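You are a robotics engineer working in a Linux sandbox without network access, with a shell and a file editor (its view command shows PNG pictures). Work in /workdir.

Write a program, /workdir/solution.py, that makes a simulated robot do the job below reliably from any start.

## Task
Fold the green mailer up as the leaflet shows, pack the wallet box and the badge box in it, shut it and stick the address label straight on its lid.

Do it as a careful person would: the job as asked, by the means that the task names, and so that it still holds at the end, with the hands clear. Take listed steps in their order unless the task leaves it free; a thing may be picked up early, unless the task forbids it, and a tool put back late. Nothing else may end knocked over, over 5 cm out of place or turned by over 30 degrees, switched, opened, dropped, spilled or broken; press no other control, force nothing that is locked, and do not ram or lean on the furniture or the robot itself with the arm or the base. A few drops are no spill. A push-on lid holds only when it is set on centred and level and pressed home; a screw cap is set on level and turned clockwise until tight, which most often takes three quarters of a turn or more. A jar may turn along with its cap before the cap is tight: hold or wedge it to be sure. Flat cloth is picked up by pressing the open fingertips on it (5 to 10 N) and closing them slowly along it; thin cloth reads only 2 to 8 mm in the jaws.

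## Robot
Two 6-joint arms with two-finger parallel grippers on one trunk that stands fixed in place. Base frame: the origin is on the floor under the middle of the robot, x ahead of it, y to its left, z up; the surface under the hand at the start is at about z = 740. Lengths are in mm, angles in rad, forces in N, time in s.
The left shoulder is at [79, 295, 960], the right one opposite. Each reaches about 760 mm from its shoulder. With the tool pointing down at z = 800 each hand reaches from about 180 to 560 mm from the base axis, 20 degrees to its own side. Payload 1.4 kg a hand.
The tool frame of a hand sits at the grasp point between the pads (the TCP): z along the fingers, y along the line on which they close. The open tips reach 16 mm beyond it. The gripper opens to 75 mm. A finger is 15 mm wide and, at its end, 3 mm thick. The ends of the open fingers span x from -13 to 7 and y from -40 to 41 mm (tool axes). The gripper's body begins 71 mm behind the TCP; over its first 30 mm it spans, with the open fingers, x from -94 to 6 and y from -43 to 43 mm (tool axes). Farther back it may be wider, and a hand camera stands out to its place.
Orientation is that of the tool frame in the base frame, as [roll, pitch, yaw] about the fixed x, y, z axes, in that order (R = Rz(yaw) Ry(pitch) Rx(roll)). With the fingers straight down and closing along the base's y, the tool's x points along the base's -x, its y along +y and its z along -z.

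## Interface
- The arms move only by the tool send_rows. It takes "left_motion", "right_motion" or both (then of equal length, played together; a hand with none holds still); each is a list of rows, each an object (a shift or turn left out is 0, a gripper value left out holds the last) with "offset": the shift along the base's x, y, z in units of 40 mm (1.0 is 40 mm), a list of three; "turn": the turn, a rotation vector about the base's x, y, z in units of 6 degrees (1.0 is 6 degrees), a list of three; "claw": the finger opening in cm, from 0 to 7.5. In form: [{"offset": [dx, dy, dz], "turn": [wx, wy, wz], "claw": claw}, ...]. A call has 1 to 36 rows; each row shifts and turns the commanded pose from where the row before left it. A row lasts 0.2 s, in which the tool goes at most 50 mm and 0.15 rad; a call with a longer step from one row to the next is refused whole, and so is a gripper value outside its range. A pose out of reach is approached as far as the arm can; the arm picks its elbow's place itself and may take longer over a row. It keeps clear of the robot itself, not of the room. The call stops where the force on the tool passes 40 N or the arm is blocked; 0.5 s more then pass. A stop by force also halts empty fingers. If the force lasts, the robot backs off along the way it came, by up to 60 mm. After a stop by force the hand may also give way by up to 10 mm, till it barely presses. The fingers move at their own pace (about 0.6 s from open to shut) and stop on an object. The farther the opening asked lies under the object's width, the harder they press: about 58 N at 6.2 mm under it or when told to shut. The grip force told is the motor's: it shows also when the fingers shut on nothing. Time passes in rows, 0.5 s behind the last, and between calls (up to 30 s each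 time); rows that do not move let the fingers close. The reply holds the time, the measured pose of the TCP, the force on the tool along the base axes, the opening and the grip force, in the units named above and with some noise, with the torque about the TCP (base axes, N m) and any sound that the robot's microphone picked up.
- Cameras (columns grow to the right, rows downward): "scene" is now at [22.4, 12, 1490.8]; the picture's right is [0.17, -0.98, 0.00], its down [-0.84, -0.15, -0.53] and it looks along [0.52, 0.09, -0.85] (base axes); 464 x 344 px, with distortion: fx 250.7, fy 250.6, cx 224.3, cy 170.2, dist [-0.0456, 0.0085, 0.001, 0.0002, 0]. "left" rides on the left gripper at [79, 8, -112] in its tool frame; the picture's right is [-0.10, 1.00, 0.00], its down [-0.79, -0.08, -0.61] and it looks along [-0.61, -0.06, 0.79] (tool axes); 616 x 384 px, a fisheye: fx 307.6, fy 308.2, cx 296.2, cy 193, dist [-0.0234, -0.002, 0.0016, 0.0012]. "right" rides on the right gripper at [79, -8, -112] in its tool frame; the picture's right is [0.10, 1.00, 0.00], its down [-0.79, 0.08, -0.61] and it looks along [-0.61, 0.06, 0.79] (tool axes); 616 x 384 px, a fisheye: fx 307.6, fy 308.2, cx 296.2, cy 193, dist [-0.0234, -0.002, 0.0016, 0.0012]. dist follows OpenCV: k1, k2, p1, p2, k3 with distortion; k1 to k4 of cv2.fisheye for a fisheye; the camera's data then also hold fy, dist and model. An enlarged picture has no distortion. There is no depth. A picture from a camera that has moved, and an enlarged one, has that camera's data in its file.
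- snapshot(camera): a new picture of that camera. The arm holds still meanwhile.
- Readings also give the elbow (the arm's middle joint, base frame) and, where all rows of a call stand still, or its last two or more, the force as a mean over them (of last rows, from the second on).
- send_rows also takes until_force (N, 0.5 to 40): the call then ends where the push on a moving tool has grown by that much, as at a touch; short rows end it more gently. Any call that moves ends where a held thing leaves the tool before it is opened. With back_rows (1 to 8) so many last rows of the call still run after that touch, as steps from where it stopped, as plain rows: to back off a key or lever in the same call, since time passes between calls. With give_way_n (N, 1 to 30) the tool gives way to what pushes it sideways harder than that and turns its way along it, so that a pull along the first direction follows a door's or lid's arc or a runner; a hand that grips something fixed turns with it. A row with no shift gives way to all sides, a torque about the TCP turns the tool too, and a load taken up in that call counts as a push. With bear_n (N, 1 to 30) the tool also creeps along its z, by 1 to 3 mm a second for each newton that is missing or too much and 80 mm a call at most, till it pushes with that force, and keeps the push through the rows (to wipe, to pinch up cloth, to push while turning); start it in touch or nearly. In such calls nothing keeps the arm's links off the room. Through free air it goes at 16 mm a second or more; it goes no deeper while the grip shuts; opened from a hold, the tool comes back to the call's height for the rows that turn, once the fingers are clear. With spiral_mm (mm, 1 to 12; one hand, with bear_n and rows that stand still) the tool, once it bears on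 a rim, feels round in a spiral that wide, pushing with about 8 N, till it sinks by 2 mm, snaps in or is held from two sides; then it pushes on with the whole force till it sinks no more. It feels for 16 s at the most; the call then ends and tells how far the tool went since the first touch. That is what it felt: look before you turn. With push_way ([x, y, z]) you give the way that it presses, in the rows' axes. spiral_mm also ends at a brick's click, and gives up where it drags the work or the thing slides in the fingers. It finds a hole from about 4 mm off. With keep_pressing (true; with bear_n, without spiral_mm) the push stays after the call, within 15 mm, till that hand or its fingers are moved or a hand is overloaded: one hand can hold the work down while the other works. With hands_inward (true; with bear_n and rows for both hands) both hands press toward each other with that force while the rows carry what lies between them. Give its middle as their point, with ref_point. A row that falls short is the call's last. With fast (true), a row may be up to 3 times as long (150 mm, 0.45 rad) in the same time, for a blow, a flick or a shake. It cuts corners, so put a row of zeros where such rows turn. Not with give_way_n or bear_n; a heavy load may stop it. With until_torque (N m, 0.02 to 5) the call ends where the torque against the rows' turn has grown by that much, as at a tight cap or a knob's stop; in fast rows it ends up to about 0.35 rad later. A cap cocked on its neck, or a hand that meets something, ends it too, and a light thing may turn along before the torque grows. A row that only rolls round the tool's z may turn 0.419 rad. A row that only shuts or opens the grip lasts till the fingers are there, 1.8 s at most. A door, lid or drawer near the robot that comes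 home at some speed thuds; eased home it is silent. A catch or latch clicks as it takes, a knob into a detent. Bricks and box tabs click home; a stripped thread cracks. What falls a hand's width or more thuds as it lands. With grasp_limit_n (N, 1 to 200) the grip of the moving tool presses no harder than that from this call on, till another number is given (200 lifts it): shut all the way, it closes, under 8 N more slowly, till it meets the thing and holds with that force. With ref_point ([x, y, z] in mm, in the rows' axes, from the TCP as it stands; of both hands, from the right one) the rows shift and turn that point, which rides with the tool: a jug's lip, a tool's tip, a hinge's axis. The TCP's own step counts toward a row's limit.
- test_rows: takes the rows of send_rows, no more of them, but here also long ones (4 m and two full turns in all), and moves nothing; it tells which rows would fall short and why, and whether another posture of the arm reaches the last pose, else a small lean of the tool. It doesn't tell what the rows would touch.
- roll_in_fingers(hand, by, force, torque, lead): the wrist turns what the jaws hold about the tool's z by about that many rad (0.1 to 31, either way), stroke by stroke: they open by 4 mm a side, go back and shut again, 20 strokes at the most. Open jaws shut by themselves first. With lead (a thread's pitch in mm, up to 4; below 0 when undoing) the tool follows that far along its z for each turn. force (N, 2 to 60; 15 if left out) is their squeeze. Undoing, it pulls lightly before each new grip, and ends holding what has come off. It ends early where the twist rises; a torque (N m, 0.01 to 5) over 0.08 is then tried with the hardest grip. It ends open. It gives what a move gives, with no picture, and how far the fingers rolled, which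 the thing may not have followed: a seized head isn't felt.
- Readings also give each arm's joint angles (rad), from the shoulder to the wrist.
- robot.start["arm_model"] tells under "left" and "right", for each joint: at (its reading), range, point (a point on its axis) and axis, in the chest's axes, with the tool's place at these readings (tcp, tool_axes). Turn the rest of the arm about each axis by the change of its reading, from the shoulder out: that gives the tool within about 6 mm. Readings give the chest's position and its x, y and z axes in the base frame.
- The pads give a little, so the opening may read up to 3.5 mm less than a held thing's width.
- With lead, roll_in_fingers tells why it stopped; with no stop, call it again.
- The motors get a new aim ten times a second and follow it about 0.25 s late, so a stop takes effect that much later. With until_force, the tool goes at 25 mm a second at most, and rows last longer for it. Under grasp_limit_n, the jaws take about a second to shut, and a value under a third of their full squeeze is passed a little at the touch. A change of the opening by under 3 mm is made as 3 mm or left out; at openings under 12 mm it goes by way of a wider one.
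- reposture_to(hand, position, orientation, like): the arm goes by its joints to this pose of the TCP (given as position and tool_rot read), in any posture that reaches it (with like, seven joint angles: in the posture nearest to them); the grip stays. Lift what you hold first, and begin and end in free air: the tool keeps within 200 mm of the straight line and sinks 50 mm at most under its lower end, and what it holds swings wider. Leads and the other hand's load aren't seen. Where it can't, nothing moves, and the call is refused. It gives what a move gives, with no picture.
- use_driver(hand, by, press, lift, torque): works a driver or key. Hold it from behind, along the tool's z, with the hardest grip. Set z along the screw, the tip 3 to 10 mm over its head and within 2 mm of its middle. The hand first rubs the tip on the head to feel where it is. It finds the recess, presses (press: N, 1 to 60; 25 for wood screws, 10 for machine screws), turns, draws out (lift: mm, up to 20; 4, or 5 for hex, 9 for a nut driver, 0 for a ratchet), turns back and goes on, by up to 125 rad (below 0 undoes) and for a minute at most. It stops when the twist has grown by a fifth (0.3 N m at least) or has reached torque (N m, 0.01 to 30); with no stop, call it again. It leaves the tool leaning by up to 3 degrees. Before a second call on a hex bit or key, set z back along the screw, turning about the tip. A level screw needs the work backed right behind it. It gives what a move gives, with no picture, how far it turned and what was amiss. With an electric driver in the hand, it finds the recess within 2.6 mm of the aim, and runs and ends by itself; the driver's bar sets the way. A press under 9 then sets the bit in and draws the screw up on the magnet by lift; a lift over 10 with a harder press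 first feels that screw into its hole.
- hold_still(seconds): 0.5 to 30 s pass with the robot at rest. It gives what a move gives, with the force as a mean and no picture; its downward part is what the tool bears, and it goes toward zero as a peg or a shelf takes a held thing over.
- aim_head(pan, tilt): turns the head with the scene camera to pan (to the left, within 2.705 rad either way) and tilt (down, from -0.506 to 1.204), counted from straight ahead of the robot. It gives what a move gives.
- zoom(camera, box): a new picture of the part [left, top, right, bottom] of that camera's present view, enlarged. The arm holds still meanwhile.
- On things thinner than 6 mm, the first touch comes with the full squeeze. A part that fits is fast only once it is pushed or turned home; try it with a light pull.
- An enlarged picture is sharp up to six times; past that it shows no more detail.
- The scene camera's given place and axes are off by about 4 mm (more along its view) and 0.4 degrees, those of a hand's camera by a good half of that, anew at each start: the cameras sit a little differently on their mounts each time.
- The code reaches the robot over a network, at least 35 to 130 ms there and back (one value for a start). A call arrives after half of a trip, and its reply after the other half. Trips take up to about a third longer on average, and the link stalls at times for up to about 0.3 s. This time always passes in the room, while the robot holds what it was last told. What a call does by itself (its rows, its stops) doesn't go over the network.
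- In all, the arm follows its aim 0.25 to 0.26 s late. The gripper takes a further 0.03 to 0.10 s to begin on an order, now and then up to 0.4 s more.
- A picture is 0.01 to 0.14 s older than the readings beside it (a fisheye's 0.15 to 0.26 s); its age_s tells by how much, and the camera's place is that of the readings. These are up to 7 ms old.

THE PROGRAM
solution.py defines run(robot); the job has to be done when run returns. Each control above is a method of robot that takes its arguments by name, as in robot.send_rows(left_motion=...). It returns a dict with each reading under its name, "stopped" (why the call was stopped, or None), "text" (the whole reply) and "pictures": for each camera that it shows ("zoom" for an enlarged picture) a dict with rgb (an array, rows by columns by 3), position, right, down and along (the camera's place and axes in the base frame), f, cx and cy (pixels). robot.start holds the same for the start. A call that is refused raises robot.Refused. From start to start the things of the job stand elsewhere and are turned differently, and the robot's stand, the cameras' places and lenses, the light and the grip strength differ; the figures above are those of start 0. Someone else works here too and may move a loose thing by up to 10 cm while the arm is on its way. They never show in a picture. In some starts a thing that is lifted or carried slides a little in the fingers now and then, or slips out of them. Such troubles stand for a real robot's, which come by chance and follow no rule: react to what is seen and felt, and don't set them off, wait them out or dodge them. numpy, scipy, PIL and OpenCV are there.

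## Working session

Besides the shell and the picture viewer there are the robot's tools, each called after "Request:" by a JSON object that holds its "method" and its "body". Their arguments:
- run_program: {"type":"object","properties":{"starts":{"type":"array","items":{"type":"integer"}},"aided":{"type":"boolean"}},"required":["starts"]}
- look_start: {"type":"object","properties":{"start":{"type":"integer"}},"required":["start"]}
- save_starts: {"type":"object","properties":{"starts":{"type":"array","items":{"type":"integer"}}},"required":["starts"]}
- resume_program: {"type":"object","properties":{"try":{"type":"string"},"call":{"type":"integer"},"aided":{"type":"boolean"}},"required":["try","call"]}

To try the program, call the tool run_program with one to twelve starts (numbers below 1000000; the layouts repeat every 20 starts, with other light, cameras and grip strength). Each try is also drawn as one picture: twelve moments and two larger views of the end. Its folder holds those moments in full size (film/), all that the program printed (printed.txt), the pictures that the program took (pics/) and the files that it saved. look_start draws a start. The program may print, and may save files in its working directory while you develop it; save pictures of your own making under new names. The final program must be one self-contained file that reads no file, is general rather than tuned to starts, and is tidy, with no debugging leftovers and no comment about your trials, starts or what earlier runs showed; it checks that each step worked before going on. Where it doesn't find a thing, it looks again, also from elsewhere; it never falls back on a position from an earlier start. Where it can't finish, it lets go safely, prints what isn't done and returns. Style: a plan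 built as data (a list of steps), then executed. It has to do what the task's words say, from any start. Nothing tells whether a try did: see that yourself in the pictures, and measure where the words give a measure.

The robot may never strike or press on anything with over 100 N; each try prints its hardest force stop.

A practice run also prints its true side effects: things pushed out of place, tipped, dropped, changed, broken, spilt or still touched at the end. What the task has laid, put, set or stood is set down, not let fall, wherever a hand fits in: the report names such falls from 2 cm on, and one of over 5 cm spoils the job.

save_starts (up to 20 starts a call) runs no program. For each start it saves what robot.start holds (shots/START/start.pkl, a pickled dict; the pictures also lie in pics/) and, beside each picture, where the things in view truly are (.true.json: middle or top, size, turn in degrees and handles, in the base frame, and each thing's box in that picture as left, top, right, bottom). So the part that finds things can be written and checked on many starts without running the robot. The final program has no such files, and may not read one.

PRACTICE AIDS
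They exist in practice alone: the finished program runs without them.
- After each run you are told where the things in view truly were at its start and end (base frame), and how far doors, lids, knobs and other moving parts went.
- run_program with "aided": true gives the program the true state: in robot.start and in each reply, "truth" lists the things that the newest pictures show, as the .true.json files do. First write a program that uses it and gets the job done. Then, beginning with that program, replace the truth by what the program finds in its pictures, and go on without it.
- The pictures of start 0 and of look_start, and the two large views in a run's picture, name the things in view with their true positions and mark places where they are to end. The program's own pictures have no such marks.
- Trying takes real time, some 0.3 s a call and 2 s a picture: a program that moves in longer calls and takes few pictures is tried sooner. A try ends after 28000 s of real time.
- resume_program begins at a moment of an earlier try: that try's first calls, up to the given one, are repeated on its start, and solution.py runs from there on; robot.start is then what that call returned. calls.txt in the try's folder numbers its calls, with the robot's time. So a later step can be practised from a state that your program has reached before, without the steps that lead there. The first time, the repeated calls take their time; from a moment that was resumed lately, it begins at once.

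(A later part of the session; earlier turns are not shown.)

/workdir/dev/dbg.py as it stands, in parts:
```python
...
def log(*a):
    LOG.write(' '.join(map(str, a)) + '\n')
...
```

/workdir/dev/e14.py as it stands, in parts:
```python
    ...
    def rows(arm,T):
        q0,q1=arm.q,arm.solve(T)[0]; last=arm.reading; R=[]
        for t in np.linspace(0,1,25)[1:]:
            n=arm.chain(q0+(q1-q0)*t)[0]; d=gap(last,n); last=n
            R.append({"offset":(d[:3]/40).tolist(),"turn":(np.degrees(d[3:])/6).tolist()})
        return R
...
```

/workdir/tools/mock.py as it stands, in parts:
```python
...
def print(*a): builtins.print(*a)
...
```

```bash
cd /workdir && cat > /tmp/bw.py <<'E'
import re,glob,sys
for run in sys.argv[1:]:
  for f in sorted(glob.glob(f'/workdir/runs/{run}_start*/log.txt')):
    st={}; on=False; rows=[]; done=False
    for l in open(f):
        if l[0].isdigit():
            for k,v in re.findall(r' ([A-Z]+)=(-?\d+)',l): st[k]=int(v)
        if l.startswith('=='):
            if on: break
            on='close the left' in l
            if on: rows.append(f"I0={st.get('LIW')} B{st.get('BW')} F{st.get('FW')}")
        elif on and l[0].isdigit():
            w=l.split()
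            if w[1]=='bear_' : rows.append(f"| {w[3]} {w[4]} {w[6]} B{st.get('BW')} F{st.get('FW')}"); done=True
            elif w[1]=='go' and done: rows.append(f"| {w[3]} O{st.get('LOW')} T{st.get('LWT')} I{st.get('LIW')} B{st.get('BW')} F{st.get('FW')} e{st.get('LBE')},{st.get('LFE')}"); break
    print(f[-11:-8],' '.join(rows))
E
python3 /tmp/bw.py 111 112 113 120
```

```text
500 I0=15 B79 F92 | 76,0,47 m-9,4,6 w23 B69 F73 | -75,-1,33 O90 T98 I26 B69 F73 e89,89
501 I0=14 B77 F92 | 83,0,46 m-9,4,6 w20 B71 F92 | -77,-11,29 O90 T83 I44 B71 F91 e89,89
502 I0=20 B80 F92 | 74,-3,49 m-7,7,3 w22 B75 F77 | -78,-11,29 O89 T92 I38 B75 F91 e89,89
504 I0=9 B79 F92 | 74,-6,48 m-6,10,5 w21 B74 F77 | -75,-12,35 O89 T73 I18 B74 F92 e89,89
505 I0=20 B80 F84 | 77,-5,45 m-9,9,8 w21 B73 F75 | -73,-12,26 O88 T94 I34 B73 F89 e89,89
506 I0=15 B78 F92 | 80,-3,44 m-6,7,8 w20 B73 F92 | -76,-13,29 O89 T98 I34 B73 F91 e89,89
510 I0=20 B79 F92 | 70,0,49 m-3,4,4 w21 B72 F76 | -74,-15,28 O85 T82 I47 B72 F85 e89,88
511 I0=14 B76 F92 | 74,-1,47 m-6,5,6 w22 B70 F77 | -74,-14,27 O89 T89 I38 B70 F91 e89,89
513 I0=19 B76 F92 | 71,2,50 m-4,2,3 w21 B71 F76 | -78,-12,28 O87 T90 I39 B71 F76 e89,89
514 I0=15 B77 F92 | 75,-3,47 m-8,7,6 w21 B69 F73 | -75,-15,30 O89 T93 I36 B69 F91 e89,89
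516 I0=17 B79 F92 | 72,-2,49 m-5,6,4 w21 B72 F71 | -75,-3,29 O89 T93 I37 B72 F71 e89,89
518 I0=21 B78 F92 | 75,-2,48 m-7,6,5 w21 B72 F75 | -76,-13,25 O88 T98 I38 B72 F87 e89,89
602 I0=15 B80 F92 | 74,-1,49 m-7,5,4 w21 B75 F77 | -78,-13,28 O88 T96 I32 B75 F91 e89,89
603 I0=9 B77 F92 | 75,-4,44 m-8,8,9 w22 B69 F75 | -75,-12,38 O90 T70 I22 B69 F75 e89,89
604 I0=19 B80 F83 | 73,-1,47 m-6,5,6 w23 B75 F78 | -77,-12,29 O90 T98 I30 B75 F89 e89,89
605 I0=14 B80 F92 | 86,-3,43 m-12,7,8 w21 B76 F78 | -75,-13,28 O88 T97 I34 B76 F91 e89,89
606 I0=6 B80 F92 | 83,-3,44 m-9,7,8 w23 B75 F77 | -75,-12,30 O90 T99 I25 B75 F77 e90,90
607 I0=14 B76 F92 | 73,0,48 m-6,4,5 w20 B69 F73 | -75,-3,30 O89 T98 I30 B69 F73 e89,89
608 I0=13 B76 F92 | 76,-1,45 m-8,5,8 w22 B68 F74 | -75,-13,28 O89 T93 I35 B68 F91 e89,89
609 
610 I0=12 B79 F92 | 75,-1,47 m-8,5,6 w21 B70 F74 | -75,-14,31 O89 T98 I33 B70 F91 e89,89
611 I0=14 B76 F92 | 75,-1,47 m-7,5,6 w20 B70 F74 | -75,-13,26 O89 T98 I29 B70 F91 e89,89
612 I0=23 B78 F92 | 75,-1,46 m-8,5,7 w20 B72 F76 | -75,-14,29 O84 T18 I113 B72 F88 e88,88
615 I0=18 B78 F92 | 79,-3,48 m-4,7,4 w21 B73 F76 | -77,-13,25 O88 T96 I33 B73 F85 e89,89
700 I0=14 B80 F92 | 72,1,50 m-5,3,3 w21 B73 F76 | -75,-2,29 O89 T88 I39 B73 F76 e89,89
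701 I0=10 B77 F92 | 69,0,47 m-2,4,6 w21 B67 F73 | -75,-6,31 O89 T95 I36 B67 F73 e89,89
702 I0=10 B81 F92 | 70,0,51 m-3,4,2 w21 B75 F78 | -78,-15,25 O89 T97 I29 B75 F86 e89,89
703 I0=8 B73 F92 | 75,1,46 m-7,3,7 w20 B66 F72 | -73,-1,33 O89 T75 I52 B66 F72 e89,94
704 I0=7 B70 F92 | 75,0,44 m-8,4,9 w20 B65 F75 | -75,-5,25 O89 T98 I28 B65 F75 e89,89
705 I0=15 B81 F79 | 74,-1,47 m-7,5,6 w20 B74 F75 | -73,-14,31 O90 T87 I40 B74 F75 e89,89
709 I0=12 B76 F92 | 76,-2,50 m-9,6,3 w24 B69 F86 | -78,-16,25 O89 T97 I31 B69 F85 e89,89
710 I0=13 B80 F92 | 72,-4,48 m-5,8,5 w23 B70 F69 | -75,-14,28 O89 T98 I29 B70 F88 e89,89
711 I0=16 B80 F92 | 73,-2,48 m-6,6,5 w21 B75 F92 | -75,-14,27 O90 T96 I30 B75 F88 e89,90
712 I0=15 B79 F80 | 73,1,51 m-5,3,2 w23 B74 F70 | -74,-14,30 O89 T93 I35 B74 F70 e89,89
715 I0=9 B80 F91 | 74,-2,47 m-7,6,6 w22 B75 F76 | -76,-9,39 O90 T69 I22 B75 F76 e89,89
719 I0=12 B76 F92 | 73,-1,48 m-5,5,5 w22 B70 F73 | -77,-13,30 O89 T98 I27 B70 F91 e89,89
800 I0=11 B76 F92 | 72,0,50 m-5,4,3 w20 B68 F69 | -75,-1,31 O89 T98 I27 B68 F69 e89,89
802 I0=11 B69 F92 | 71,-1,51 m-4,5,2 w23 B67 F79 | -76,-12,25 O89 T88 I38 B67 F86 e90,89
803 
805 I0=13 B80 F92 | 73,-1,46 m-6,5,7 w20 B76 F76 | -72,-13,30 O88 T97 I32 B76 F85 e89,89
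806 I0=11 B80 F92 | 83,0,42 m-9,4,9 w22 B73 F75 | -76,-15,28 O89 T93 I34 B73 F91 e89,89
808 I0=12 B77 F92 | 75,-3,44 m-8,7,9 w21 B73 F75 | -76,-12,29 O89 T97 I33 B73 F91 e89,89
813 I0=11 B80 F84 | 96,6,25 m-22,-2,27 w22 B73 F78 | -77,-15,26 O90 T97 I29 B73 F85 e89,89
815 I0=14 B79 F92 | 75,-3,49 m-7,7,4 w22 B75 F76 | -78,-11,25 O89 T95 I35 B75 F91 e89,89
816 I0=16 B80 F92 | 75,-1,47 m-8,5,6 w21 B73 F74 | -74,-11,27 O88 T98 I31 B73 F86 e89,89
817 I0=10 B80 F92 | 75,-3,47 m-7,7,6 w21 B74 F92 | -77,-13,38 O90 T70 I21 B74 F92 e89,89
818 I0=14 B80 F92 | 75,-4,47 m-8,8,6 w22 B71 F77 | -76,-14,29 O89 T93 I35 B71 F91 e89,89
819 I0=12 B80 F92 | 76,-5,45 m-9,9,8 w22 B72 F72 | -77,0,29 O89 T87 I40 B72 F72 e89,89
```

```bash
cd /workdir; ls; wc -l dev/*.py; cat dev/e_fold.py
```

```text
__pycache__
dev
dev_bak_ctx13
dev_bak_ctx15
dev_bak_ctx16
dev_bak_ctx17
dev_bak_ctx18
dev_bak_ctx20
dev_bak_ctx21
dev_bak_ctx22
log.txt
pics
runs
shots
solution.py
start0
tools
   497 dev/a_core.py
   378 dev/a_core_v1.py
   156 dev/b_blank.py
   201 dev/c_model.py
   160 dev/c_sight.py
    88 dev/c_things.py
    42 dev/cal_dev.py
   217 dev/d_hands.py
   247 dev/d_look.py
    56 dev/dbg.py
    24 dev/e1.py
    33 dev/e10.py
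    37 dev/e11.py
    14 dev/e12.py
    40 dev/e13.py
    29 dev/e14.py
     7 dev/e15.py
     8 dev/e16.py
    25 dev/e17.py
     9 dev/e18.py
    20 dev/e19.py
    34 dev/e2.py
    13 dev/e20.py
    17 dev/e21.py
     8 dev/e22.py
     3 dev/e23.py
    25 dev/e24.py
    12 dev/e25.py
    11 dev/e26.py
    25 dev/e27.py
    19 dev/e28.py
    11 dev/e29.py
    27 dev/e3.py
     5 dev/e30.py
    10 dev/e31.py
     7 dev/e32.py
     5 dev/e33.py
    15 dev/e34.py
    16 dev/e35.py
    19 dev/e36.py
    22 dev/e37.py
    23 dev/e38.py
    51 dev/e4.py
     1 dev/e40.py
    42 dev/e41.py
    51 dev/e42.py
    38 dev/e43.py
    50 dev/e44.py
     6 dev/e45.py
    30 dev/e5.py
    36 dev/e6.py
    34 dev/e7.py
    25 dev/e8.py
    24 dev/e9.py
   388 dev/e_fold.py
   152 dev/e_move.py
   270 dev/f_pack.py
   158 dev/g_label.py
   151 dev/h_plan.py
    29 dev/kin0.py
    55 dev/lib0.py
    66 dev/old_bear.py
    13 dev/old_clamp.py
   130 dev/x_dev.py
    27 dev/x_help.py
  4442 total


# ---------------------------------------------------------------- folding

def reach_of(panel):
    """How far a panel reaches from its crease."""
    _, outline, at, out = PANELS[panel]
    return ((outline - at[:2]) @ out[:2]).max()


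class Straddle:
    """The jaws set across a crease. Places are given outward from the crease and above the table."""

    def __init__(self, mailer, panel, station, lean, face):
        _, _, at, out = PANELS[panel]
        along = np.cross(out, UP)
        self.rot = mailer.place[:3, :3] @ turn(out, lean) @ pointing(face=face * along)
        self.foot, self.out = carry(mailer.place, at * (1, 1, 0) + station * np.abs(along)), mailer.way(out)
        self.inner, self.reach = -np.sign(self.rot[:, 1] @ self.out), reach_of(panel)

    def tool(self, outward, height, roll, width):
        """The pose with the inner fingertip at a place and the hand rolled inward by so many degrees."""
        rot = turn(np.cross(self.out, UP), roll) @ self.rot
        place = self.foot + outward * self.out + (height + 5.5 * abs(rot[2, 0])) * UP
        return holding(rot, TIP + (0, self.inner * width / 2, 0), place)


def straddles(hands, side, panel, stations, path, shapes=None, touched=(*PANELS, "table"), other=None):
    """The ways to set the jaws across a crease, each with its ease, the best first."""
    ways = [Straddle(hands.mailer, panel, station, lean, face)
            for station in stations for lean in range(-50, 51, 10) for face in (1, -1)]
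    tools, widths = np.array([[mark.tool for mark in path(way)] for way in ways]), [m.claw for m in path(ways[0])]
    scores = hands.rate(side, tools, widths, shapes, touched, other)
    merit = np.minimum(scores, 1.1) + [-0.6 * way.rot[2, 2] for way in ways]
    return [(merit[i], scores[i], ways[i]) for i in np.argsort(-merit)]


BEHIND = 7


def crease_path(way, roll):
    return [Mark(way.tool(-BEHIND, CARD + up, r, 70), 70)
            for up, r in ((30, 6), (0, -2), (0, roll / 2), (0, roll), (30, roll))]


def crease(hands, side, way, roll, spare):
    """Press behind the crease with one fingertip, feel for the panel's edge with the other and roll it up.

    Short strokes come first. They lift the edge off the table, and bring the fingertip so near the crease that the
    jaws span the panel and just so much to spare."""
    rig, arm, behind = hands.rig, hands.arms[side], BEHIND
    wide, tight = min(way.reach + 18, 75), way.reach - 12

    def set_at(tilt, width, claw=None, rows=1, force=20):
        tool = way.tool(-behind, CARD, tilt, width)
        return Mark(tool, claw, -min(force, strongest(arm, tool)) * UP - 0.1 * force * way.out, rows)

    def set_down():
        rig.move({side: [way.tool(-behind, CARD + 8, 6, wide)]}, step=12)
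        rig.settle(side, 2.5, 2)
        rig.move({side: [set_at(6, wide, rows=2, force=3), set_at(6, wide, rows=4)]}, step=8)

    def catches(tilt):
        rig.move({side: [set_at(tilt + 2, wide, wide, 3), set_at(tilt, wide, rows=2),
                         set_at(tilt, way.reach + 5, tight, 9)]}, slips=1, grasp_limit_n=5)
        return arm.width > tight + 3

    def roll_up(tilt, angle, seconds):
        rig.move({side: [set_at(r, arm.width) for r in np.linspace(tilt, angle, 5)]}, step=7, slips=1, grasp_limit_n=6)
        kept = arm.width > tight + 5
        rig.wait(seconds if kept else 0.5)
        release = [Mark(arm.aim, 75, 0.6 * arm.wanted), set_at(angle, 75, rows=2, force=0)]
        back = [Mark(way.tool(-behind, CARD + 8, r, wide), wide) for r in np.linspace(angle, 6, 4)]
        rig.move({side: release + back}, step=15, slips=1)
        return kept

    hands.travel(side, way.tool(-behind, CARD + 28, 6, wide), wide)
    tilt, nearest = 3.5, np.inf
    for stroke in range(4):
        set_down()
        tilt = next((tilt for tilt in np.arange(tilt, -6, -1.5) if catches(tilt)), None)
        if tilt is None or not catches(tilt - 2):
            raise Trouble("the fingertip doesn't find the edge of the card")
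        astray = arm.width - way.reach - spare
        nearest = min(nearest, astray)
        full = stroke == 3 or (stroke > 0 and nearest < 2)
        if roll_up(tilt - 2, *((roll, 9) if full else (20, 2))) and full:
            return
        behind -= np.clip(0.9 * astray, -5, 5)
        tilt -= full


def lift_edge(hands, panel, stations, roll, spare=4):
    """Bend a flat panel up far enough for a finger to get under it. The outer fingertip has to stay on the table."""
    options, roll = [], roll - 0.5 * max(hands.mailer.angles[panel], 0)
    for side in SIDES:
        for merit, score, way in straddles(hands, side, panel, stations, lambda way: crease_path(way, roll))[:12]:
            force = np.mean([strongest(hands.arms[side], mark.tool).clip(0, 22)
                             for mark in crease_path(way, roll)[1:4:2]])
            inside = (way.foot[0] + 70 * way.out[0] - hands.near - 10) / 20
            options.append((merit + force / 11 + min(inside, 1), min(score, inside, (force - 12) / 8), side, way))
    _, score, side, way = max(options, key=lambda option: option[0])
    hands.need(score, f"get under the {panel}")
    hands.draw_back(OTHER[side])
    crease(hands, side, way, roll, spare)
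    hands.rig.move({side: [way.tool(-BEHIND, 45, 6, 75)]})
    hands.mailer = hands.mailer.folded({panel: 0.5 * (roll + hands.mailer.angles[panel])})


def push(hands, side, stages, spots, what, seconds=9, back=1, width=0):
    """One hand holds the base down while the other pushes through the stages, waits, and goes part of the way back."""
    holder, shapes = OTHER[side], [stage.mailer for stage in stages]
    tools, score = hands.lay_out(side, stages)
    hold, room = hands.find_hold(holder, spots, shapes, filling(hands.arms[side], tools), width)
    if room < 0.8:
        hold, room = hands.find_hold(holder, spots, shapes, np.array([[*stage.tip, 25] for stage in stages]), width)
        tools, score = hands.lay_out(side, stages, filling(hands.arms[holder], hold.tool, width))
    hands.need(min(score, room), what)
    hold_down(hands, holder, hold)
    hands.travel(side, tools[0])
    marks = [Mark(tool, force=1.5 * stage.way) for tool, stage in zip(tools[1:-back], stages[1:])]
    hands.rig.move({side: marks}, step=9)
    hands.rig.wait(seconds)
    hands.rig.move({side: list(tools[-back:])}, step=15)
    hands.mailer = stages[-1].mailer


def on_panel(mailer, angles, panel, x, y, off=0.0, **more):
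    """The stage in which the fingertips push on a panel's outer face, or stand off from it."""
    shape = mailer.folded(angles)
    return Stage(shape.at(panel, x, y, -off), shape.way(UP, panel), shape, **more)


def hold_down(hands, side, hold):
    """Press the mailer down with a hand, unless it does so there already."""
    arm = hands.arms[side]
    pressing = np.linalg.norm(arm.wanted) > 5
    if not pressing or np.linalg.norm(gap(arm.aim, hold.tool)) > 0.01:
        if pressing:
            hands.let_go(side)
        if ease(arm, raised(hold.tool, 25)[None], hold.claw, [], other=hands.filled(OTHER[side]))[0] < 1:
            hands.draw_back(OTHER[side])
        hands.press(side, hold)


# For each wall: the tab by which it is swung, where that is pinched, the slants to try, and the push per 100 degrees.
SWINGS = {"back wall": ("wing", (96, 168), np.arange(-15, 46, 7.5), 2.4),
          "front wall": ("front ear", (98, -84), -np.arange(15, 61, 7.5), 2.4)}


def plan_swing(hands, side, wall, end):
    """The best way in which a hand goes to a tab, swings the wall over to an angle and back, and leaves."""
    m, way = hands.mailer, WAY[side]
    tab, (x, y), slants, _ = SWINGS[wall]
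    tab, start, fingers = f"{side} {tab}", max(m.angles[wall], 5), turn(UP, way * slants) @ (-way, 0, 0)
    grasps = np.concatenate([hand((way * x, y, CARD / 2), fingers, face * np.cross(fingers, UP)) for face in (1, -1)])
    shapes = [m.folded({wall: a, "lid": 0, tab: 0}) for a in np.r_[np.linspace(start, end, 8), 0.8 * end, 0.6 * end]]
    steep = max(m.angles[tab] - 22, 0) * (start < 30)
    firsts = (20 + steep / 2 if start < 30 else m.angles[tab]) + np.array([0, 10, 20])
    bends = product(firsts, (0, -10, 10) if wall == "back wall" else (0, -10), (-10, -20, -30))
    swings = np.concatenate([
        np.stack([shape.folded({tab: np.interp(shape.angles[wall], (start, 88, 142), bend)}).frames[tab] @ grasps
                  for shape in shapes], 1) for bend in bends])
    rots, spot = swings[:, :1, :3, :3], m.at(tab, way * x, y)
    lowest = spot[2] - np.abs(rots[..., 2, :2]) @ (5.5, 20.5)
    astride = holding(rots, TIP, spot + np.maximum(TABLE + 3 - lowest, 0)[..., None] * UP)
    outside = pose(38 * unit(np.tan(np.radians(steep)) * UP - unit(rots[..., 2] * (1, 1, 0)))) @ astride
    paths = np.concatenate([raised(outside, 25), outside, astride, swings, swings[:, -1:] @ pose((0, 0, -55))], 1)
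    scores = np.minimum(hands.rate(side, paths[:, :2], 36), hands.rate(
        side, paths[:, 1:], [36, 36] + [0] * 10 + [30], [m, m, *shapes, shapes[-1]], (tab, PANELS[tab][0])))
    best = (np.minimum(scores, 1.1) - np.linspace(0, 0.05, len(scores))).argmax()
    return scores[best], paths[best], shapes


def swing_wall(hands, wall):
    """Pinch a tab that stands off the table and swing its wall far over, so that it springs back to nearly upright."""
    tab, (x, y) = SWINGS[wall][:2]
    sides = [side for side in SIDES if hands.mailer.at(f"{side} {tab}", WAY[side] * x, y)[2] > TABLE + 7] or ["left"]
    for end in (142, 134, 125, 105, 80):
        plans = [(*plan_swing(hands, side, wall, end), side) for side in sides]
        score, path, shapes, side = max(plans, key=lambda plan: plan[0])
        if score > 0.5:
            break
    hold, room = hands.find_hold(OTHER[side], on_side_wall(-WAY[side]), shapes, filling(hands.arms[side], path), 66)
    hands.need(min(score, room, (end - 70) / 72, (end - hands.mailer.angles[wall] / 0.6) / 25), f"swing the {wall} up")
    hold_down(hands, OTHER[side], hold)
    hands.travel(side, path[0], claw=36)
    lifts = [Mark(tool, force=(0.5 + SWINGS[wall][3] * shape.angles[wall] / 100) * shape.way(UP, wall))
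             for tool, shape in zip(path[4:-3], shapes[1:])]
    hands.rig.move({side: [path[1], path[2], Mark(path[3], 0, rows=5), *lifts]}, step=9, grasp_limit_n=45)
    hands.rig.wait(10)
    hands.rig.move({side: [*path[-3:-1], Mark(path[-2], 30, rows=3), path[-1]]}, step=12)
    hands.mailer = shapes[-1]


def on_side_wall(way):
    return [(way * x, y) for x, y in ((165, 0), (175, 0), (187, 0))]


def fold_ear(hands, side, end):
    m, ear, way, sign = hands.mailer, f"{side} {end} ear", WAY[side], -1 if end == "front" else 1
    start = m.angles[ear]
    onward = [(a, 0) for a in (30, 60, 85, 105, 125) if a > start + 10]
    steps = [(start, 18), (start, 2), *onward, (105, 4), (75, 18)]
    reached = np.maximum.accumulate([a for a, _ in steps])
    wall = f"{end} wall"
    stages = [on_panel(m, {ear: a, wall: m.angles[wall] - np.interp(a, (85, 125), (0, 6))}, ear,
                       way * 116, sign * np.interp(far, (30, 85, 125), (67, 72, 67)), off)
              for (a, off), far in zip(steps, reached)]
    spots = [(-way * x, y) for x in (25, 45, 5) for y in (0, -20, 20)]
    push(hands, side, stages, spots, f"fold the {ear}", back=2)


def bear_on_ears(hands, side, *ends):
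    """Lay the fingers' edges on one or both ears of a side and draw them down and toward the middle.

    That stands their walls upright, which brings the ears' tops below the fold of the side walls."""
    m, way, both = hands.mailer, WAY[side], len(ends) > 1
    ears = {f"{side} {end} ear": -1 if end == "front" else 1 for end in ends}
    upright = {f"{end} wall": 92 for end in ends} | {ear: max(m.angles[ear], 84) for ear in ears}
    shapes = [m.folded({f"{side} wing": -10})] * 3 + [m.folded(upright | {f"{side} wing": -20})] * 2
    spots = np.array([[shape.at(ear, way * 109, sign * 103.4) for ear, sign in ears.items()] for shape in shapes])
    widths = (np.linalg.norm(spots[:, -1] - spots[:, 0], axis=1) - (6, 6, 6, 8, 20)).clip(0, 75)
    onward = (0, 0, 0, 1, 4) if both else -sum(ears.values()) * np.array([0, 0, 1, 3, 9])
    places = spots.mean(1) + m.way(np.c_[np.zeros(5), onward, (22, 0, 0, 0, -3)])
    leans = [(45, 1, (-12, 0, 7.5)), (35, 1, (-7, 0, 13))] + [(lean, face, TIP) for lean in (0, 15) for face in (1, -1)]
    paths = np.array([holding(m.place[:3, :3] @ turn((0, 1, 0), way * lean) @ pointing(face=(-way * face, 0, 0)),
                              edge, places) for lean, face, edge in leans])
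    scores = hands.rate(side, paths, widths, shapes, tuple(ears), hands.filled(OTHER[side]))
    best = (np.minimum(scores, 0.8) - np.linspace(0, 0.2, len(leans))).argmax()
    hands.need(scores[best], "stand the walls up")
    forces = np.minimum((5, 14, 14, 14) if both else (4, 9, 9, 7), strongest(hands.arms[side], paths[best, -1]))
    hands.travel(side, paths[best, 0], widths[0])
    hands.rig.settle(side, 3, 2)
    marks = [Mark(tool, width, -force * UP, 4, True) for tool, width, force in zip(paths[best, 1:], widths[1:], forces)]
    hands.rig.move({side: marks}, step=6, slips=2, grasp_limit_n=30)
    hands.mailer = shapes[-1].folded({f"{side} wing": m.angles[f"{side} wing"]})


def tip_wall(hands, end):
    """Folding its ears leaves a wall leaning back, by the friction in its crease. Tip it upright once."""
    bear_on_ears(hands, "right", end)
    hands.rig.wait(3)
    hands.let_go("right", 35)
    hands.mailer = hands.mailer.folded({f"{end} wall": 80})


# The way of the jaws that close a side. Each mark holds the inner fingertip's place (outward from the outer wall's
# crease and above the table), the hand's tilt, the opening, and the push downward and inward.
# The fingertip doesn't slide on the card under load, so it keeps its distance from the crease that is to fold.
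WALL_UNDER = [(140, 16, 50, 0, 0, 0), (127, 7, 50, 0, 0, 0), (108, 7, 50, 0, 0, 0), (104, 20, 50, 0, 0, 0),
              (97, 39, 50, 0, 0, 0), (79, 67, 48, 10, 0, 0), (48, 91, 46, 20, 0, 0.5), (4, 103, 44, 20, 0, 1),
              (50, 90, 46, 20, 0, 0)]
WALL_BEHIND = [(90, 58, 48, 20, 0, 0), (66, 40, 50, 20, 0, 0), (48, 61, 48, 30, 0, 0.5), (22, 75, 46, 44, 0, 1)]
# Pushed close above the wall's top and drawn away from it, it is this that folds, and not the inner wall.
WALL_OVER = [(-8, 77, 46, 50, 0, 2), (-18, 76, 44, 52, 1, 3.5), (-27, 73, 40, 54, 2.5, 3), (-35, 68, 35, 56, 3, 2),
             (-42, 62, 30, 58, 3.5, 0.5), (-39, 69, 33, 56, 2, 0)]
# The flat of the finger folds the wall's top as far as it goes; its spring then drives the tab down into the slot.
WALL_IRON = [(-30, 67, 45, 46, 1, 2), (-21, 61, 55, 39, 2, 2), (-21, 56, 55, 39, 6, 2), (-21, 50, 55, 39, 18, 2),
             (-22, 48, 55, 41, 22, 1)]
WALL_DOWN = [(-28, 52, 35, 37, 2, 2), (-33, 40, 10, 35, 2, 1), (-33, 28, 0, 35, 3, 0), (-22, 22, 0, 24, 2, 0),
             (-14, 18, 0, 16, 2, 0), (-8.5, 14, 0, 0, 3, 0)]
WALL_AGAIN = [(-11, 13, 0, 14, 1, 0), (-8.5, 12, 0, 0, 3, 0)]
WALL_UP = [(-14, 13, 0, 16, 0, 0), (-25, 24, 0, 27, 0, 1), (-35, 46, 12, 38, 0, 2), (-37, 63, 32, 46, 0, 2)]
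WALL_OFF = [(-22, 58, 55, 41, 0, 0), (-22, 74, 55, 58, 0, 0), (8, 105, 50, 58, 0, 0)]


def wall_marks(way, path, hardest=0):
    return [Mark(way.tool(x, z, -tilt, width or 10), width, -min(down, hardest) * UP - inward * way.out,
                 1 + 2 * bool(down), bool(width)) for x, z, tilt, width, down, inward in path]


def side_walls(side):
    return [f"{side} {name}" for name in ("outer wall", "wall top", "inner wall")]


def closed_side(side):
    return (*side_walls(side), f"{side} front ear", f"{side} back ear")


def tuck_ears(hands, side):
    """Push both ears of a side far in with the open fingers, or they would jam the rising wall."""
    m, way, ears = hands.mailer, WAY[side], [f"{side} front ear", f"{side} back ear"]
    start = min(m.angles[ear] for ear in ears)
    moments = [(start, start - 25, 30), (start, start - 15, 0), (90, 90, 0), (115, 115, 0), (140, 140, 0), (90, 80, 0),
               (85, 70, 30)]
    shapes = [m.folded(dict.fromkeys(ears, angle)) for angle, _, _ in moments]
    ends = np.array([[m.folded({ear: angle}).at(ear, way * 114, y, -4) + height * UP for ear, y in zip(ears, (-72, 72))]
                     for _, angle, height in moments])
    widths = np.linalg.norm(ends[:, 1] - ends[:, 0], axis=1).clip(30, 55) - 2
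    paths = np.array([holding(m.place[:3, :3] @ turn((1, 0, 0), slant) @ turn((0, 1, 0), way * lean)
                              @ pointing(face=(way * face, 0, 0)), TIP, ends.mean(1))
                      for slant in (0, 6) for lean, face in ((46, 1), (40, 1), (35, -1), (45, -1), (25, -1))])
    scores = hands.rate(side, paths, widths, shapes, ears, hands.filled(OTHER[side]))
    best = (np.minimum(scores, 0.8) - np.linspace(0, 0.1, len(paths))).argmax()
    hands.need(scores[best], f"push the {side} ears in")
    marks = [Mark(tool, width, m.way((-way * push, 0, 0)), gradual=True)
             for tool, width, push in zip(paths[best], widths, (0, 0, 1, 2, 3, 0, 0))]
    hands.travel(side, marks[0].tool, widths[0])
    hands.rig.move({side: marks[1:5]}, step=8, grasp_limit_n=25)
    hands.rig.wait(9)
    hands.rig.move({side: marks[5:]}, step=8)
    hands.mailer = shapes[-1]


def on_wall_top(mailer, side):
    """Poses that bear on the top of a closed side wall: with the fingers' sloping edge, and then with their tips."""
    way = WAY[side]
    leans = [(45, 1, (-12, 0, 7.5)), (35, 1, (-7, 0, 13))] + [(lean, face, TIP) for lean in (15, 0) for face in (1, -1)]
    return np.array([holding(mailer.place[:3, :3] @ turn(UP, yaw) @ turn((0, 1, 0), way * lean)
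                             @ pointing(face=(-way * face, 0, 0)), edge, mailer.at("base", way * 78, -7, 62))
                     for lean, face, edge in leans for yaw in (0, -25, 25)])


def wall_hold(hands, side, other):
    """The best pose in which to bear on a closed side wall, and its ease."""
    tools = on_wall_top(hands.mailer, side)
    scores = hands.rate(side, np.stack([raised(tools, 25), tools], 1), 0, touched=closed_side(side), other=other)
    best = (np.minimum(scores, 0.8) - np.linspace(0, 0.2, len(scores))).argmax()
    return Mark(tools[best], 0), scores[best]


def squared(side):
    return dict.fromkeys((*closed_side(side), "front wall", "back wall"), 89)


def close_side(hands, side):
    """Close a side, which is done when its tab has clicked. A wall that stays upright only lacks a push on its top."""
    rig, rise = hands.rig, hands.mailer.angles[f"{side} outer wall"]
    if rise < 35:
        rig.heard = ""
    elif rise > 80 and "click" not in rig.heard:
        hold, room = wall_hold(hands, side, None)
        hands.need(room, f"press on the {side} wall")
        hands.draw_back(OTHER[side])
        hands.press(side, hold, 15)
        hands.let_go(side)
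    try:
        if "click" not in rig.heard:
            roll_wall(hands, side)
    finally:
        if "click" in rig.heard:
            hands.mailer = hands.mailer.folded(squared(side))
            hands.latched |= set(squared(side))


def roll_wall(hands, side):
    """Raise a side wall, fold it over the ears and squeeze it till its tab clicks into the floor."""
    m, rig, holder, walls = hands.mailer, hands.rig, OTHER[side], side_walls(side)
    flat_yet = bool(m.angles[walls[0]] < 35)
    rise = WALL_UNDER * flat_yet + WALL_BEHIND + WALL_OVER
    shut, whole = m.folded(squared(side) | {f"{side} wing": -15}), rise + WALL_IRON + WALL_DOWN + WALL_OFF
    spots = [(-WAY[side] * x, y) for x in (25, 10, 40, 55) for y in (0, -20, 20)]
    shapes, options = [m] * (len(rise) - 7) + [shut] * (len(whole) - len(rise) + 7), []
    second = m.angles[f"{holder} outer wall"] > 80
    for _, score, way in straddles(hands, side, walls[0], (0, -10, 10), lambda way: wall_marks(way, whole),
                                   shapes, (*closed_side(side), "table", "base"))[:8]:
        marks = wall_marks(way, whole[len(rise) - 8:])
        filled = np.vstack([filling(hands.arms[side], *mark[:2]) for mark in marks])
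        hold, room = wall_hold(hands, holder, filled) if second else hands.find_hold(holder, spots, [m], filled)
        hardest = 1.1 * strongest(hands.arms[side], wall_marks(way, WALL_IRON)[-1].tool)
        options.append((min(score, room, (hardest - 14) / 7, 0.9), -len(options), way, hardest, hold))
        if options[-1][0] >= 0.9:
            break
    score, _, way, hardest, hold = max(options, key=lambda option: option[:2])
    hands.need(score, f"close the {side} side")

    def go(path, step=6):
        rig.move({side: wall_marks(way, path, hardest)}, step=step, slips=5, grasp_limit_n=30)

    hands.draw_back(side)
    hands.press(holder, hold, 17 if second else 24)
    if second and flat_yet and min(m.angles[ear] for ear in closed_side(side)[3:]) < 83:
        tuck_ears(hands, side)
    hands.travel(side, *wall_marks(way, rise)[0][:2])
    go(rise[1:], 8)
    if not second:
        hands.mailer = m.folded(dict(zip(walls, (90, 40, 45))))
        hands.let_go(holder)
        bear_on_ears(hands, holder, "front", "back")
    go(WALL_IRON)
    for _ in range(3):
        if "click" in rig.heard:
            break
        rig.wait(9)
        go(WALL_DOWN + 2 * WALL_AGAIN + WALL_UP + WALL_IRON)
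    go(WALL_OFF, 10)
    hands.mailer = hands.mailer.folded(dict(zip(walls, (55, 50, 65))))
```

```bash
cd /workdir; cat dev/h_plan.py; cat dev/e_move.py
```

```text
# ---------------------------------------------------------------- the plan

class Step(NamedTuple):
    """Something to do: the act with its arguments, and how to see and to tell that it is done.

    done gets the hands and the number of tries made; without it, a step is done once its act has gone through.
    creases are those that the act may change, place (x, y, yaw) is where the mailer lies best for it,
    and see lists the looks that follow it, besides that at the mailer."""
    what: str
    act: tuple
    done: object = None
    creases: tuple = ()
    place: tuple = None
    see: tuple = ()
    tries: int = 4


def folded(least, relent=0):
    """The check that one of some creases is folded as far as given; each try lowers the demand by some degrees."""
    return lambda hands, tries: any(hands.mailer.angles[name] >= angle - relent * tries
                                    for name, angle in least.items())


def edge_lifted(side):
    """The check that a finger can get under a side's outer edge, or that its wall is up already."""
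    def check(hands, tries):
        height = hands.mailer.at(f"{side} inner wall", WAY[side] * 206, 0)[2] - TABLE
        return height >= 10 - 3.5 * tries or hands.mailer.angles[f"{side} outer wall"] >= 15
    return check


def parked(name):
    return lambda hands, tries: parking(hands, name, hands.things[name].frame[:3, 3]) < 25 * (1 + tries)


def packed(name):
    return lambda hands, tries: name not in hands.things


def latched(wall):
    return lambda hands, tries: wall in hands.latched


def ready_to_tuck(hands, tries):
    lid, flap = hands.mailer.angles["lid"], hands.mailer.angles["flap"]
    return lid >= 62 or (lid <= 50 + 3 * tries and flap >= 57 - 2 * tries)


def pressed_home(hands, tries):
    return tries > 0 and hands.mailer.angles["lid"] >= 86


def label_on_lid(hands, tries):
    return hands.stuck is not None


def make_plan():
    """The steps in groups. Within a group, a step that has come undone is done again."""
    middle, ears = (410, 10, -90), [f"{side} {end} ear" for side in SIDES for end in ("front", "back")]
    plan = [
        [Step("find the things and where the hands truly are", (survey,))],
        [Step(f"slide the {name} aside", (park, name), parked(name), see=(find_boxes,)) for name in GOODS],
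        [Step("crease the front wall", (lift_edge, "front wall", (-30, 30, -45, 45), 45),
              folded({"front wall": 18}, 1), ("front wall",), (365, 20, -80)),
         Step("crease the left wing", (lift_edge, "left wing", (14,), 40),
              folded({"left wing": 15, "back wall": 30}, 1), ("left wing",), (365, 20, -80)),
         Step("stand the back wall up", (swing_wall, "back wall"),
              folded({"back wall": 76}, 3), ("back wall", "lid", "left wing", "right wing"), (380, 20, -80))],
        [Step("stand the front wall up", (swing_wall, "front wall"),
              folded({"front wall": 82}, 3), ("front wall", "left front ear", "right front ear"), (420, 15, -100))],
        [Step(f"fold the {ear} in", (fold_ear, *ear.split()[:2]), folded({ear: 72}, 3), (ear,), (395, 10, -90))
         for ear in ears]]
    for side in SIDES:
        outer, _, inner = walls = tuple(side_walls(side))
        plan.append([
            Step(f"crease the {inner}", (lift_edge, inner, (25, -25), 30, 0.5), edge_lifted(side), (inner,), middle),
            *(Step(f"tip the {end} wall upright", (tip_wall, end),
                   folded({f"{end} wall": least}, 4), (f"{end} wall",), middle)
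              for end, least in (("back", 75), ("front", 80)) if side == "left"),
            Step(f"close the {side} side", (close_side, side), latched(outer), walls + tuple(ears), middle)])
    plan += [[Step(f"pack the {name}", (pack, name), packed(name), (), (385, 10, -90),
                   (partial(look_for_box, name=name),))] for name in GOODS]
    bend = Step("bend the lid down", (bend_lid,), folded({"lid": 29}, 0.5), ("lid",), middle, (look_at_lid,))
    tuck = Step("tuck the flap in", (tuck_lid,), folded({"lid": 62}), ("lid",), middle, (look_at_lid,))
    press = Step("press the lid home", (press_lid,), pressed_home, ("lid",), middle, (look_at_lid,))
    lay = Step("lay the label on the lid", (lay_label,), label_on_lid, ("lid",), middle, (look_for_label,))
    smooth = Step("smooth the label down", (smooth_label,), None, ("lid",), middle, (look_for_label, look_at_lid))
    refold = Step("fold the flap again", (refold_flap,), ready_to_tuck, ("lid",), middle, (look_at_lid,))
    tabs = [Step(f"fold the {tab}", (fold_tab, side, tab), done, (tab, "lid"), middle) for side, tab, done in (
        ("right", "flap", None), ("right", "flap", folded({"flap": 26, "lid": 27})),
        *((side, f"{side} wing", folded({f"{side} wing": 89, "lid": 29}, 2)) for side in SIDES))]
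    return plan + [[*tabs, bend, refold, tuck, press],
                   [lay, smooth, bend, refold, tuck, press._replace(done=folded({"lid": 86}))]]


def survey(hands):
    hands.rig.move({side: [Mark(hands.home(side), 0)] * 2 for side in SIDES})
    find_blank(hands)
    calibrate(hands)
    find_label(hands)
    find_boxes(hands)


def attempt(hands, step):
    """Try a step once and look at what came of it. Tells whether its act went through."""
    before, through = hands.mailer, True
    try:
        for _ in range(4):
            if step.place is None or hands.pinch or not make_room(hands, step.place, *step.act):
                break
            hands.clear()
            look(hands)
        before = hands.mailer
        step.act[0](hands, *step.act[1:])
    except Trouble as trouble:
        print(f"Trying to {step.what}: {trouble}.")
        through = False
    hands.clear(upset=not through)
    if before is not None:
        look(hands, before, step.creases)
    for see in step.see:
        see(hands)
    return through


def execute(hands, plan):
    """Work the groups off, taking each from the plan when all its steps are done."""
    while plan:
        tries, through = dict.fromkeys((step.what for step in plan[0]), 0), set()
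        while step := next((step for step in plan[0] if not (
                step.done(hands, tries[step.what]) if step.done else step.what in through)), None):
            if tries[step.what] == step.tries:
                raise Trouble(f"{step.tries} tries to {step.what} have failed")
            for arm in hands.arms.values():
                arm.shunned = arm.shunned if tries[step.what] else []
            tries[step.what] += 1
            if attempt(hands, step):
                through.add(step.what)
        del plan[0]


def run(robot):
    hands, plan = Hands(Rig(robot)), make_plan()
    try:
        execute(hands, plan)
        print("The mailer is packed, shut and labelled.")
    except (Trouble, robot.Refused) as trouble:
        hands.clear(upset=True)
        print(f"Stopped, as {trouble}. Not done: {'; '.join(step.what for group in plan for step in group)}.")


# ---------------------------------------------------------------- sliding things about

UPRIGHT = ROTATIONS[ROTATIONS[:, 2, 2] < -0.6]


def between(start, goal, count):
    return np.array([nudged(start, gap(start, goal) * t) for t in np.linspace(0, 1, count)])


def pull(hands, paths, force):
    """Bear on something with the fingertips of one hand or both, and draw it along their paths."""
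    for side, path in paths.items():
        hands.press(side, Mark(path[0], 0), force)
    marks = {side: [Mark(b, force=0.4 * force * unit(b[:3, 3] - a[:3, 3] + 1e-6) - force * UP)
                    for a, b in zip(path, path[1:])] for side, path in paths.items()}
    hands.rig.move(marks, step=8)
    hands.rig.follow({side: path[-1:] for side, path in marks.items()}, every_way=True)
    for side in paths:
        hands.let_go(side)


def tow(hands, shapes):
    """Slide the mailer by a latched wall, if a hand can pinch one all the way. Tells whether it did."""
    closed = [side for side in SIDES if f"{side} outer wall" in hands.latched]
    walls = [((WAY[side] * 78, y, 40), 90, closed_side(side)) for side in closed for y in (-5, -22)]
    walls += [((x, -50, 40), 0, ("front wall",)) for x in (-35, 35) if len(closed) == 2]
    rots = np.concatenate([turn((0, 1, 0), np.arange(-50, 51, 10)) @ pointing(face=(face, 0, 0)) for face in (1, -1)])
    options = []
    for side, (spot, yaw, touched) in product(SIDES, walls):
        paths = np.array([shape.place for shape in shapes]) @ holding(turn(UP, yaw) @ rots, TIP, spot)[:, None]
        paths = np.concatenate([raised(paths[:, :1], 40), paths, raised(paths[:, -1:], 40)], 1)
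        scores = hands.rate(side, paths, 36, shapes[:1] + shapes + shapes[-1:], touched)
        merits = np.minimum(scores, 1) - 0.3 * rots[:, 2, 2] - 0.01 * len(options)
        options.append((merits.max(), scores[merits.argmax()], side, paths[merits.argmax()]))
    _, score, side, (above, grasp, *path, off) = max(options, key=lambda option: option[0])
    if score < 0.4:
        return False
    hands.draw_back(OTHER[side])
    hands.travel(side, above, 36)
    marks = [grasp, Mark(grasp, 0, rows=7), *path, Mark(path[-1], rows=2), Mark(path[-1], 36, rows=4), off]
    hands.rig.move({side: marks}, step=11, slips=1, grasp_limit_n=12)
    return True


def drag_holds(hands, side, shapes):
    """The paths of poses in which a hand can bear on its side of the mailer as that slides, and their merits."""
    wall = hands.mailer.angles[f"{side} outer wall"]
    if wall > 80 and hands.floor < WALL:
        paths = np.stack([on_wall_top(shape, side) for shape in shapes], 1)
        return paths, -np.linspace(0, 0.2, len(paths))
    spots = [(WAY[side] * x, y, hands.floor) for x in ((60,) if wall > 10 else (115, 60)) for y in (-25, 25)]
    paths = np.concatenate([np.stack([hand_on(UPRIGHT, shape.at("base", *spot)) for shape in shapes], 1)
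                            for spot in spots])
    return paths, -np.linspace(0, 0.2, len(paths)) - paths[:, 0, 2, 2]


def drag(hands, goal):
    """Slide the mailer to a pose: by a wall, or else with a hand on each side of it."""
    shapes, paths = [hands.mailer.moved(place) for place in between(hands.mailer.place, goal, 4)], {}
    if not (hands.latched and hands.floor < WALL and tow(hands, shapes)):
        for side in SIDES:
            options, merits = drag_holds(hands, side, shapes)
            touched = closed_side(side) if hands.mailer.angles[f"{side} outer wall"] > 80 else ()
            other = filling(hands.arms["left"], paths["left"]) if paths else None
            scores = hands.rate(side, options, 0, shapes, touched, other)
            best = (np.minimum(scores, 1) + merits).argmax()
            hands.need(scores[best], "slide the mailer")
            paths[side] = options[best]
        pull(hands, paths, 8)
    hands.mailer = shapes[-1]


def clearance(hands, spots):
    """At some spots (x, y, yaw): how far the mailer would lie from other things, and its base from the table's edge."""
    own = np.vstack([np.linspace(solid.corners(), np.roll(solid.corners(), 1, 0), 4)[1:].reshape(-1, 3)
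                     for solid in hands.mailer.moved(np.eye(4)).solids()])
    own = np.unique(np.maximum(own, (-np.inf, -np.inf, 9)).round(), axis=0)
    places = flat(*np.moveaxis(spots, -1, 0))
    points, base = carry(places, own), carry(places, block("base", pose(), (166, 103, 0)).corners())
    gaps = [solid.distance(points).min(-1) for solid in [*hands.things.values(), ROBOT[0]]]
    return np.min(gaps + [base[..., 0].min(-1) - hands.near], 0)


def first_leg(hands, start, goal, corners):
    """Where to slide the mailer first: to the goal, or to a corner by which it gets there without meeting anything."""
    corners = np.vstack([goal, corners[np.linalg.norm((corners - start) * (1, 1, 3), axis=1) > 35]])
    routes = np.concatenate([np.linspace(start, corners, 7, axis=1), np.linspace(corners, goal, 7, axis=1)[:, 1:]], 1)
    legs = np.linalg.norm(np.diff(routes, axis=1) * (1, 1, 3), axis=-1)
    costs = (legs * (1 + 0.05 * (14 - clearance(hands, routes[:, 1:])).clip(0) ** 2)).sum(1)
    return corners[(costs + 40 * (np.arange(len(costs)) > 0)).argmin()]


def make_room(hands, best, act, *args):
    """Unless a step has room where the mailer lies, slide that toward a place near the step's best one where it has."""
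    place, scale = hands.mailer.place, (45, 60, 20)
    here = np.r_[place[:2, 3], best[2] + wrap(yaw_of(place) - best[2])]
    room = Rehearsal(hands, place).room_for(act, *args) - (clearance(hands, here) < -5)
    if room > 0.5:
        return False
    spots = best + np.array(list(product(range(-120, 61, 15), range(-80, 201, 20), range(-30, 41, 5))), float)
    costs = np.linalg.norm((spots - best) / scale, axis=1) + 0.3 * (16 - clearance(hands, spots)).clip(0)
    goal = None
    for count in range(220):
        spot = spots[costs.argmin()]
        found = Rehearsal(hands, flat(*spot)).room_for(act, *args)
        if found > max(room + 0.1, ENOUGH):
            corner = first_leg(hands, here, spot, spots[::11])
            stops = (flat(*stop) for stop in (corner, (here + corner) / 2))
            stop = next((stop for stop in stops if Rehearsal(hands, place).room_for(drag, stop) > ENOUGH), None)
            if stop is not None:
                goal, room = stop, found
        if room > np.interp(count, (0, 25, 150), (0.75, 0.3, ENOUGH)):
            break
        costs += 2.5 * np.exp(-1.5 * np.linalg.norm((spots - spot) / scale, axis=1) ** 2)
    if goal is not None:
        drag(hands, goal)
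    return goal is not None


def parking(hands, name, places):
    """How badly a box would lie at some places: it belongs well left of the work, in easy reach and by itself."""
    x, y = places[..., 0], places[..., 1]
    faults = [min(390, hands.left - 65) - y, y - hands.left + 50, y - 470,
              max(hands.near + 55, 310) - x, y - 110 - x, x - 500]
    faults += [85 - hands.things[other].distance(places) for other in GOODS if other != name and other in hands.things]
    return np.clip(faults, 0, None).sum(0)


def park(hands, name):
    """Slide a box off the blank and out of the way."""
    box = hands.things[name]
    start = box.frame[:3, 3]
    goals = np.array([(x, y, TABLE) for x in range(240, 541, 15) for y in range(300, 521, 15)], float)
    tracks = np.linspace(start, goals, 12, axis=1)[:, 2:]
    others = [solid.distance(tracks) for other, solid in hands.things.items() if other != name]
    blank = np.min([solid.distance(tracks) for solid in hands.mailer.solids()], 0)
    lying = min(solid.distance(start) for solid in hands.mailer.solids())
    bumps = (50 - np.min(others, 0)).clip(0).max(1) + (min(lying, 50) - blank).clip(0).max(1)
    goal = goals[(parking(hands, name, goals) + bumps + 0.15 * np.linalg.norm(goals - start, axis=1)).argmin()]
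    options = np.stack([hand_on(UPRIGHT, top + box.high * UP) for top in np.linspace(start, goal, 3)], 1)
    scores = hands.rate("left", np.concatenate([raised(options[:, :1], 25), options], 1), 0, touched=(name,))
    best = (np.minimum(scores, 1) - 0.5 * options[:, 0, 2, 2]).argmax()
    hands.need(scores[best], f"slide the {name} aside")
    come_over(hands, name, raised(options[best, 0], 25), 0)
    filled = filling(hands.arms["left"], options[best])
    hold, room = hands.find_hold("right", [(x, 0) for x in (40, 110, 170)], [], filled, 66)
    if lying < 40 and room > ENOUGH:
        hands.press("right", hold)
    pull(hands, {"left": options[best]}, 6)
    hands.things[name] = block(name, pose(goal - start) @ box.frame, GOODS[name])
```

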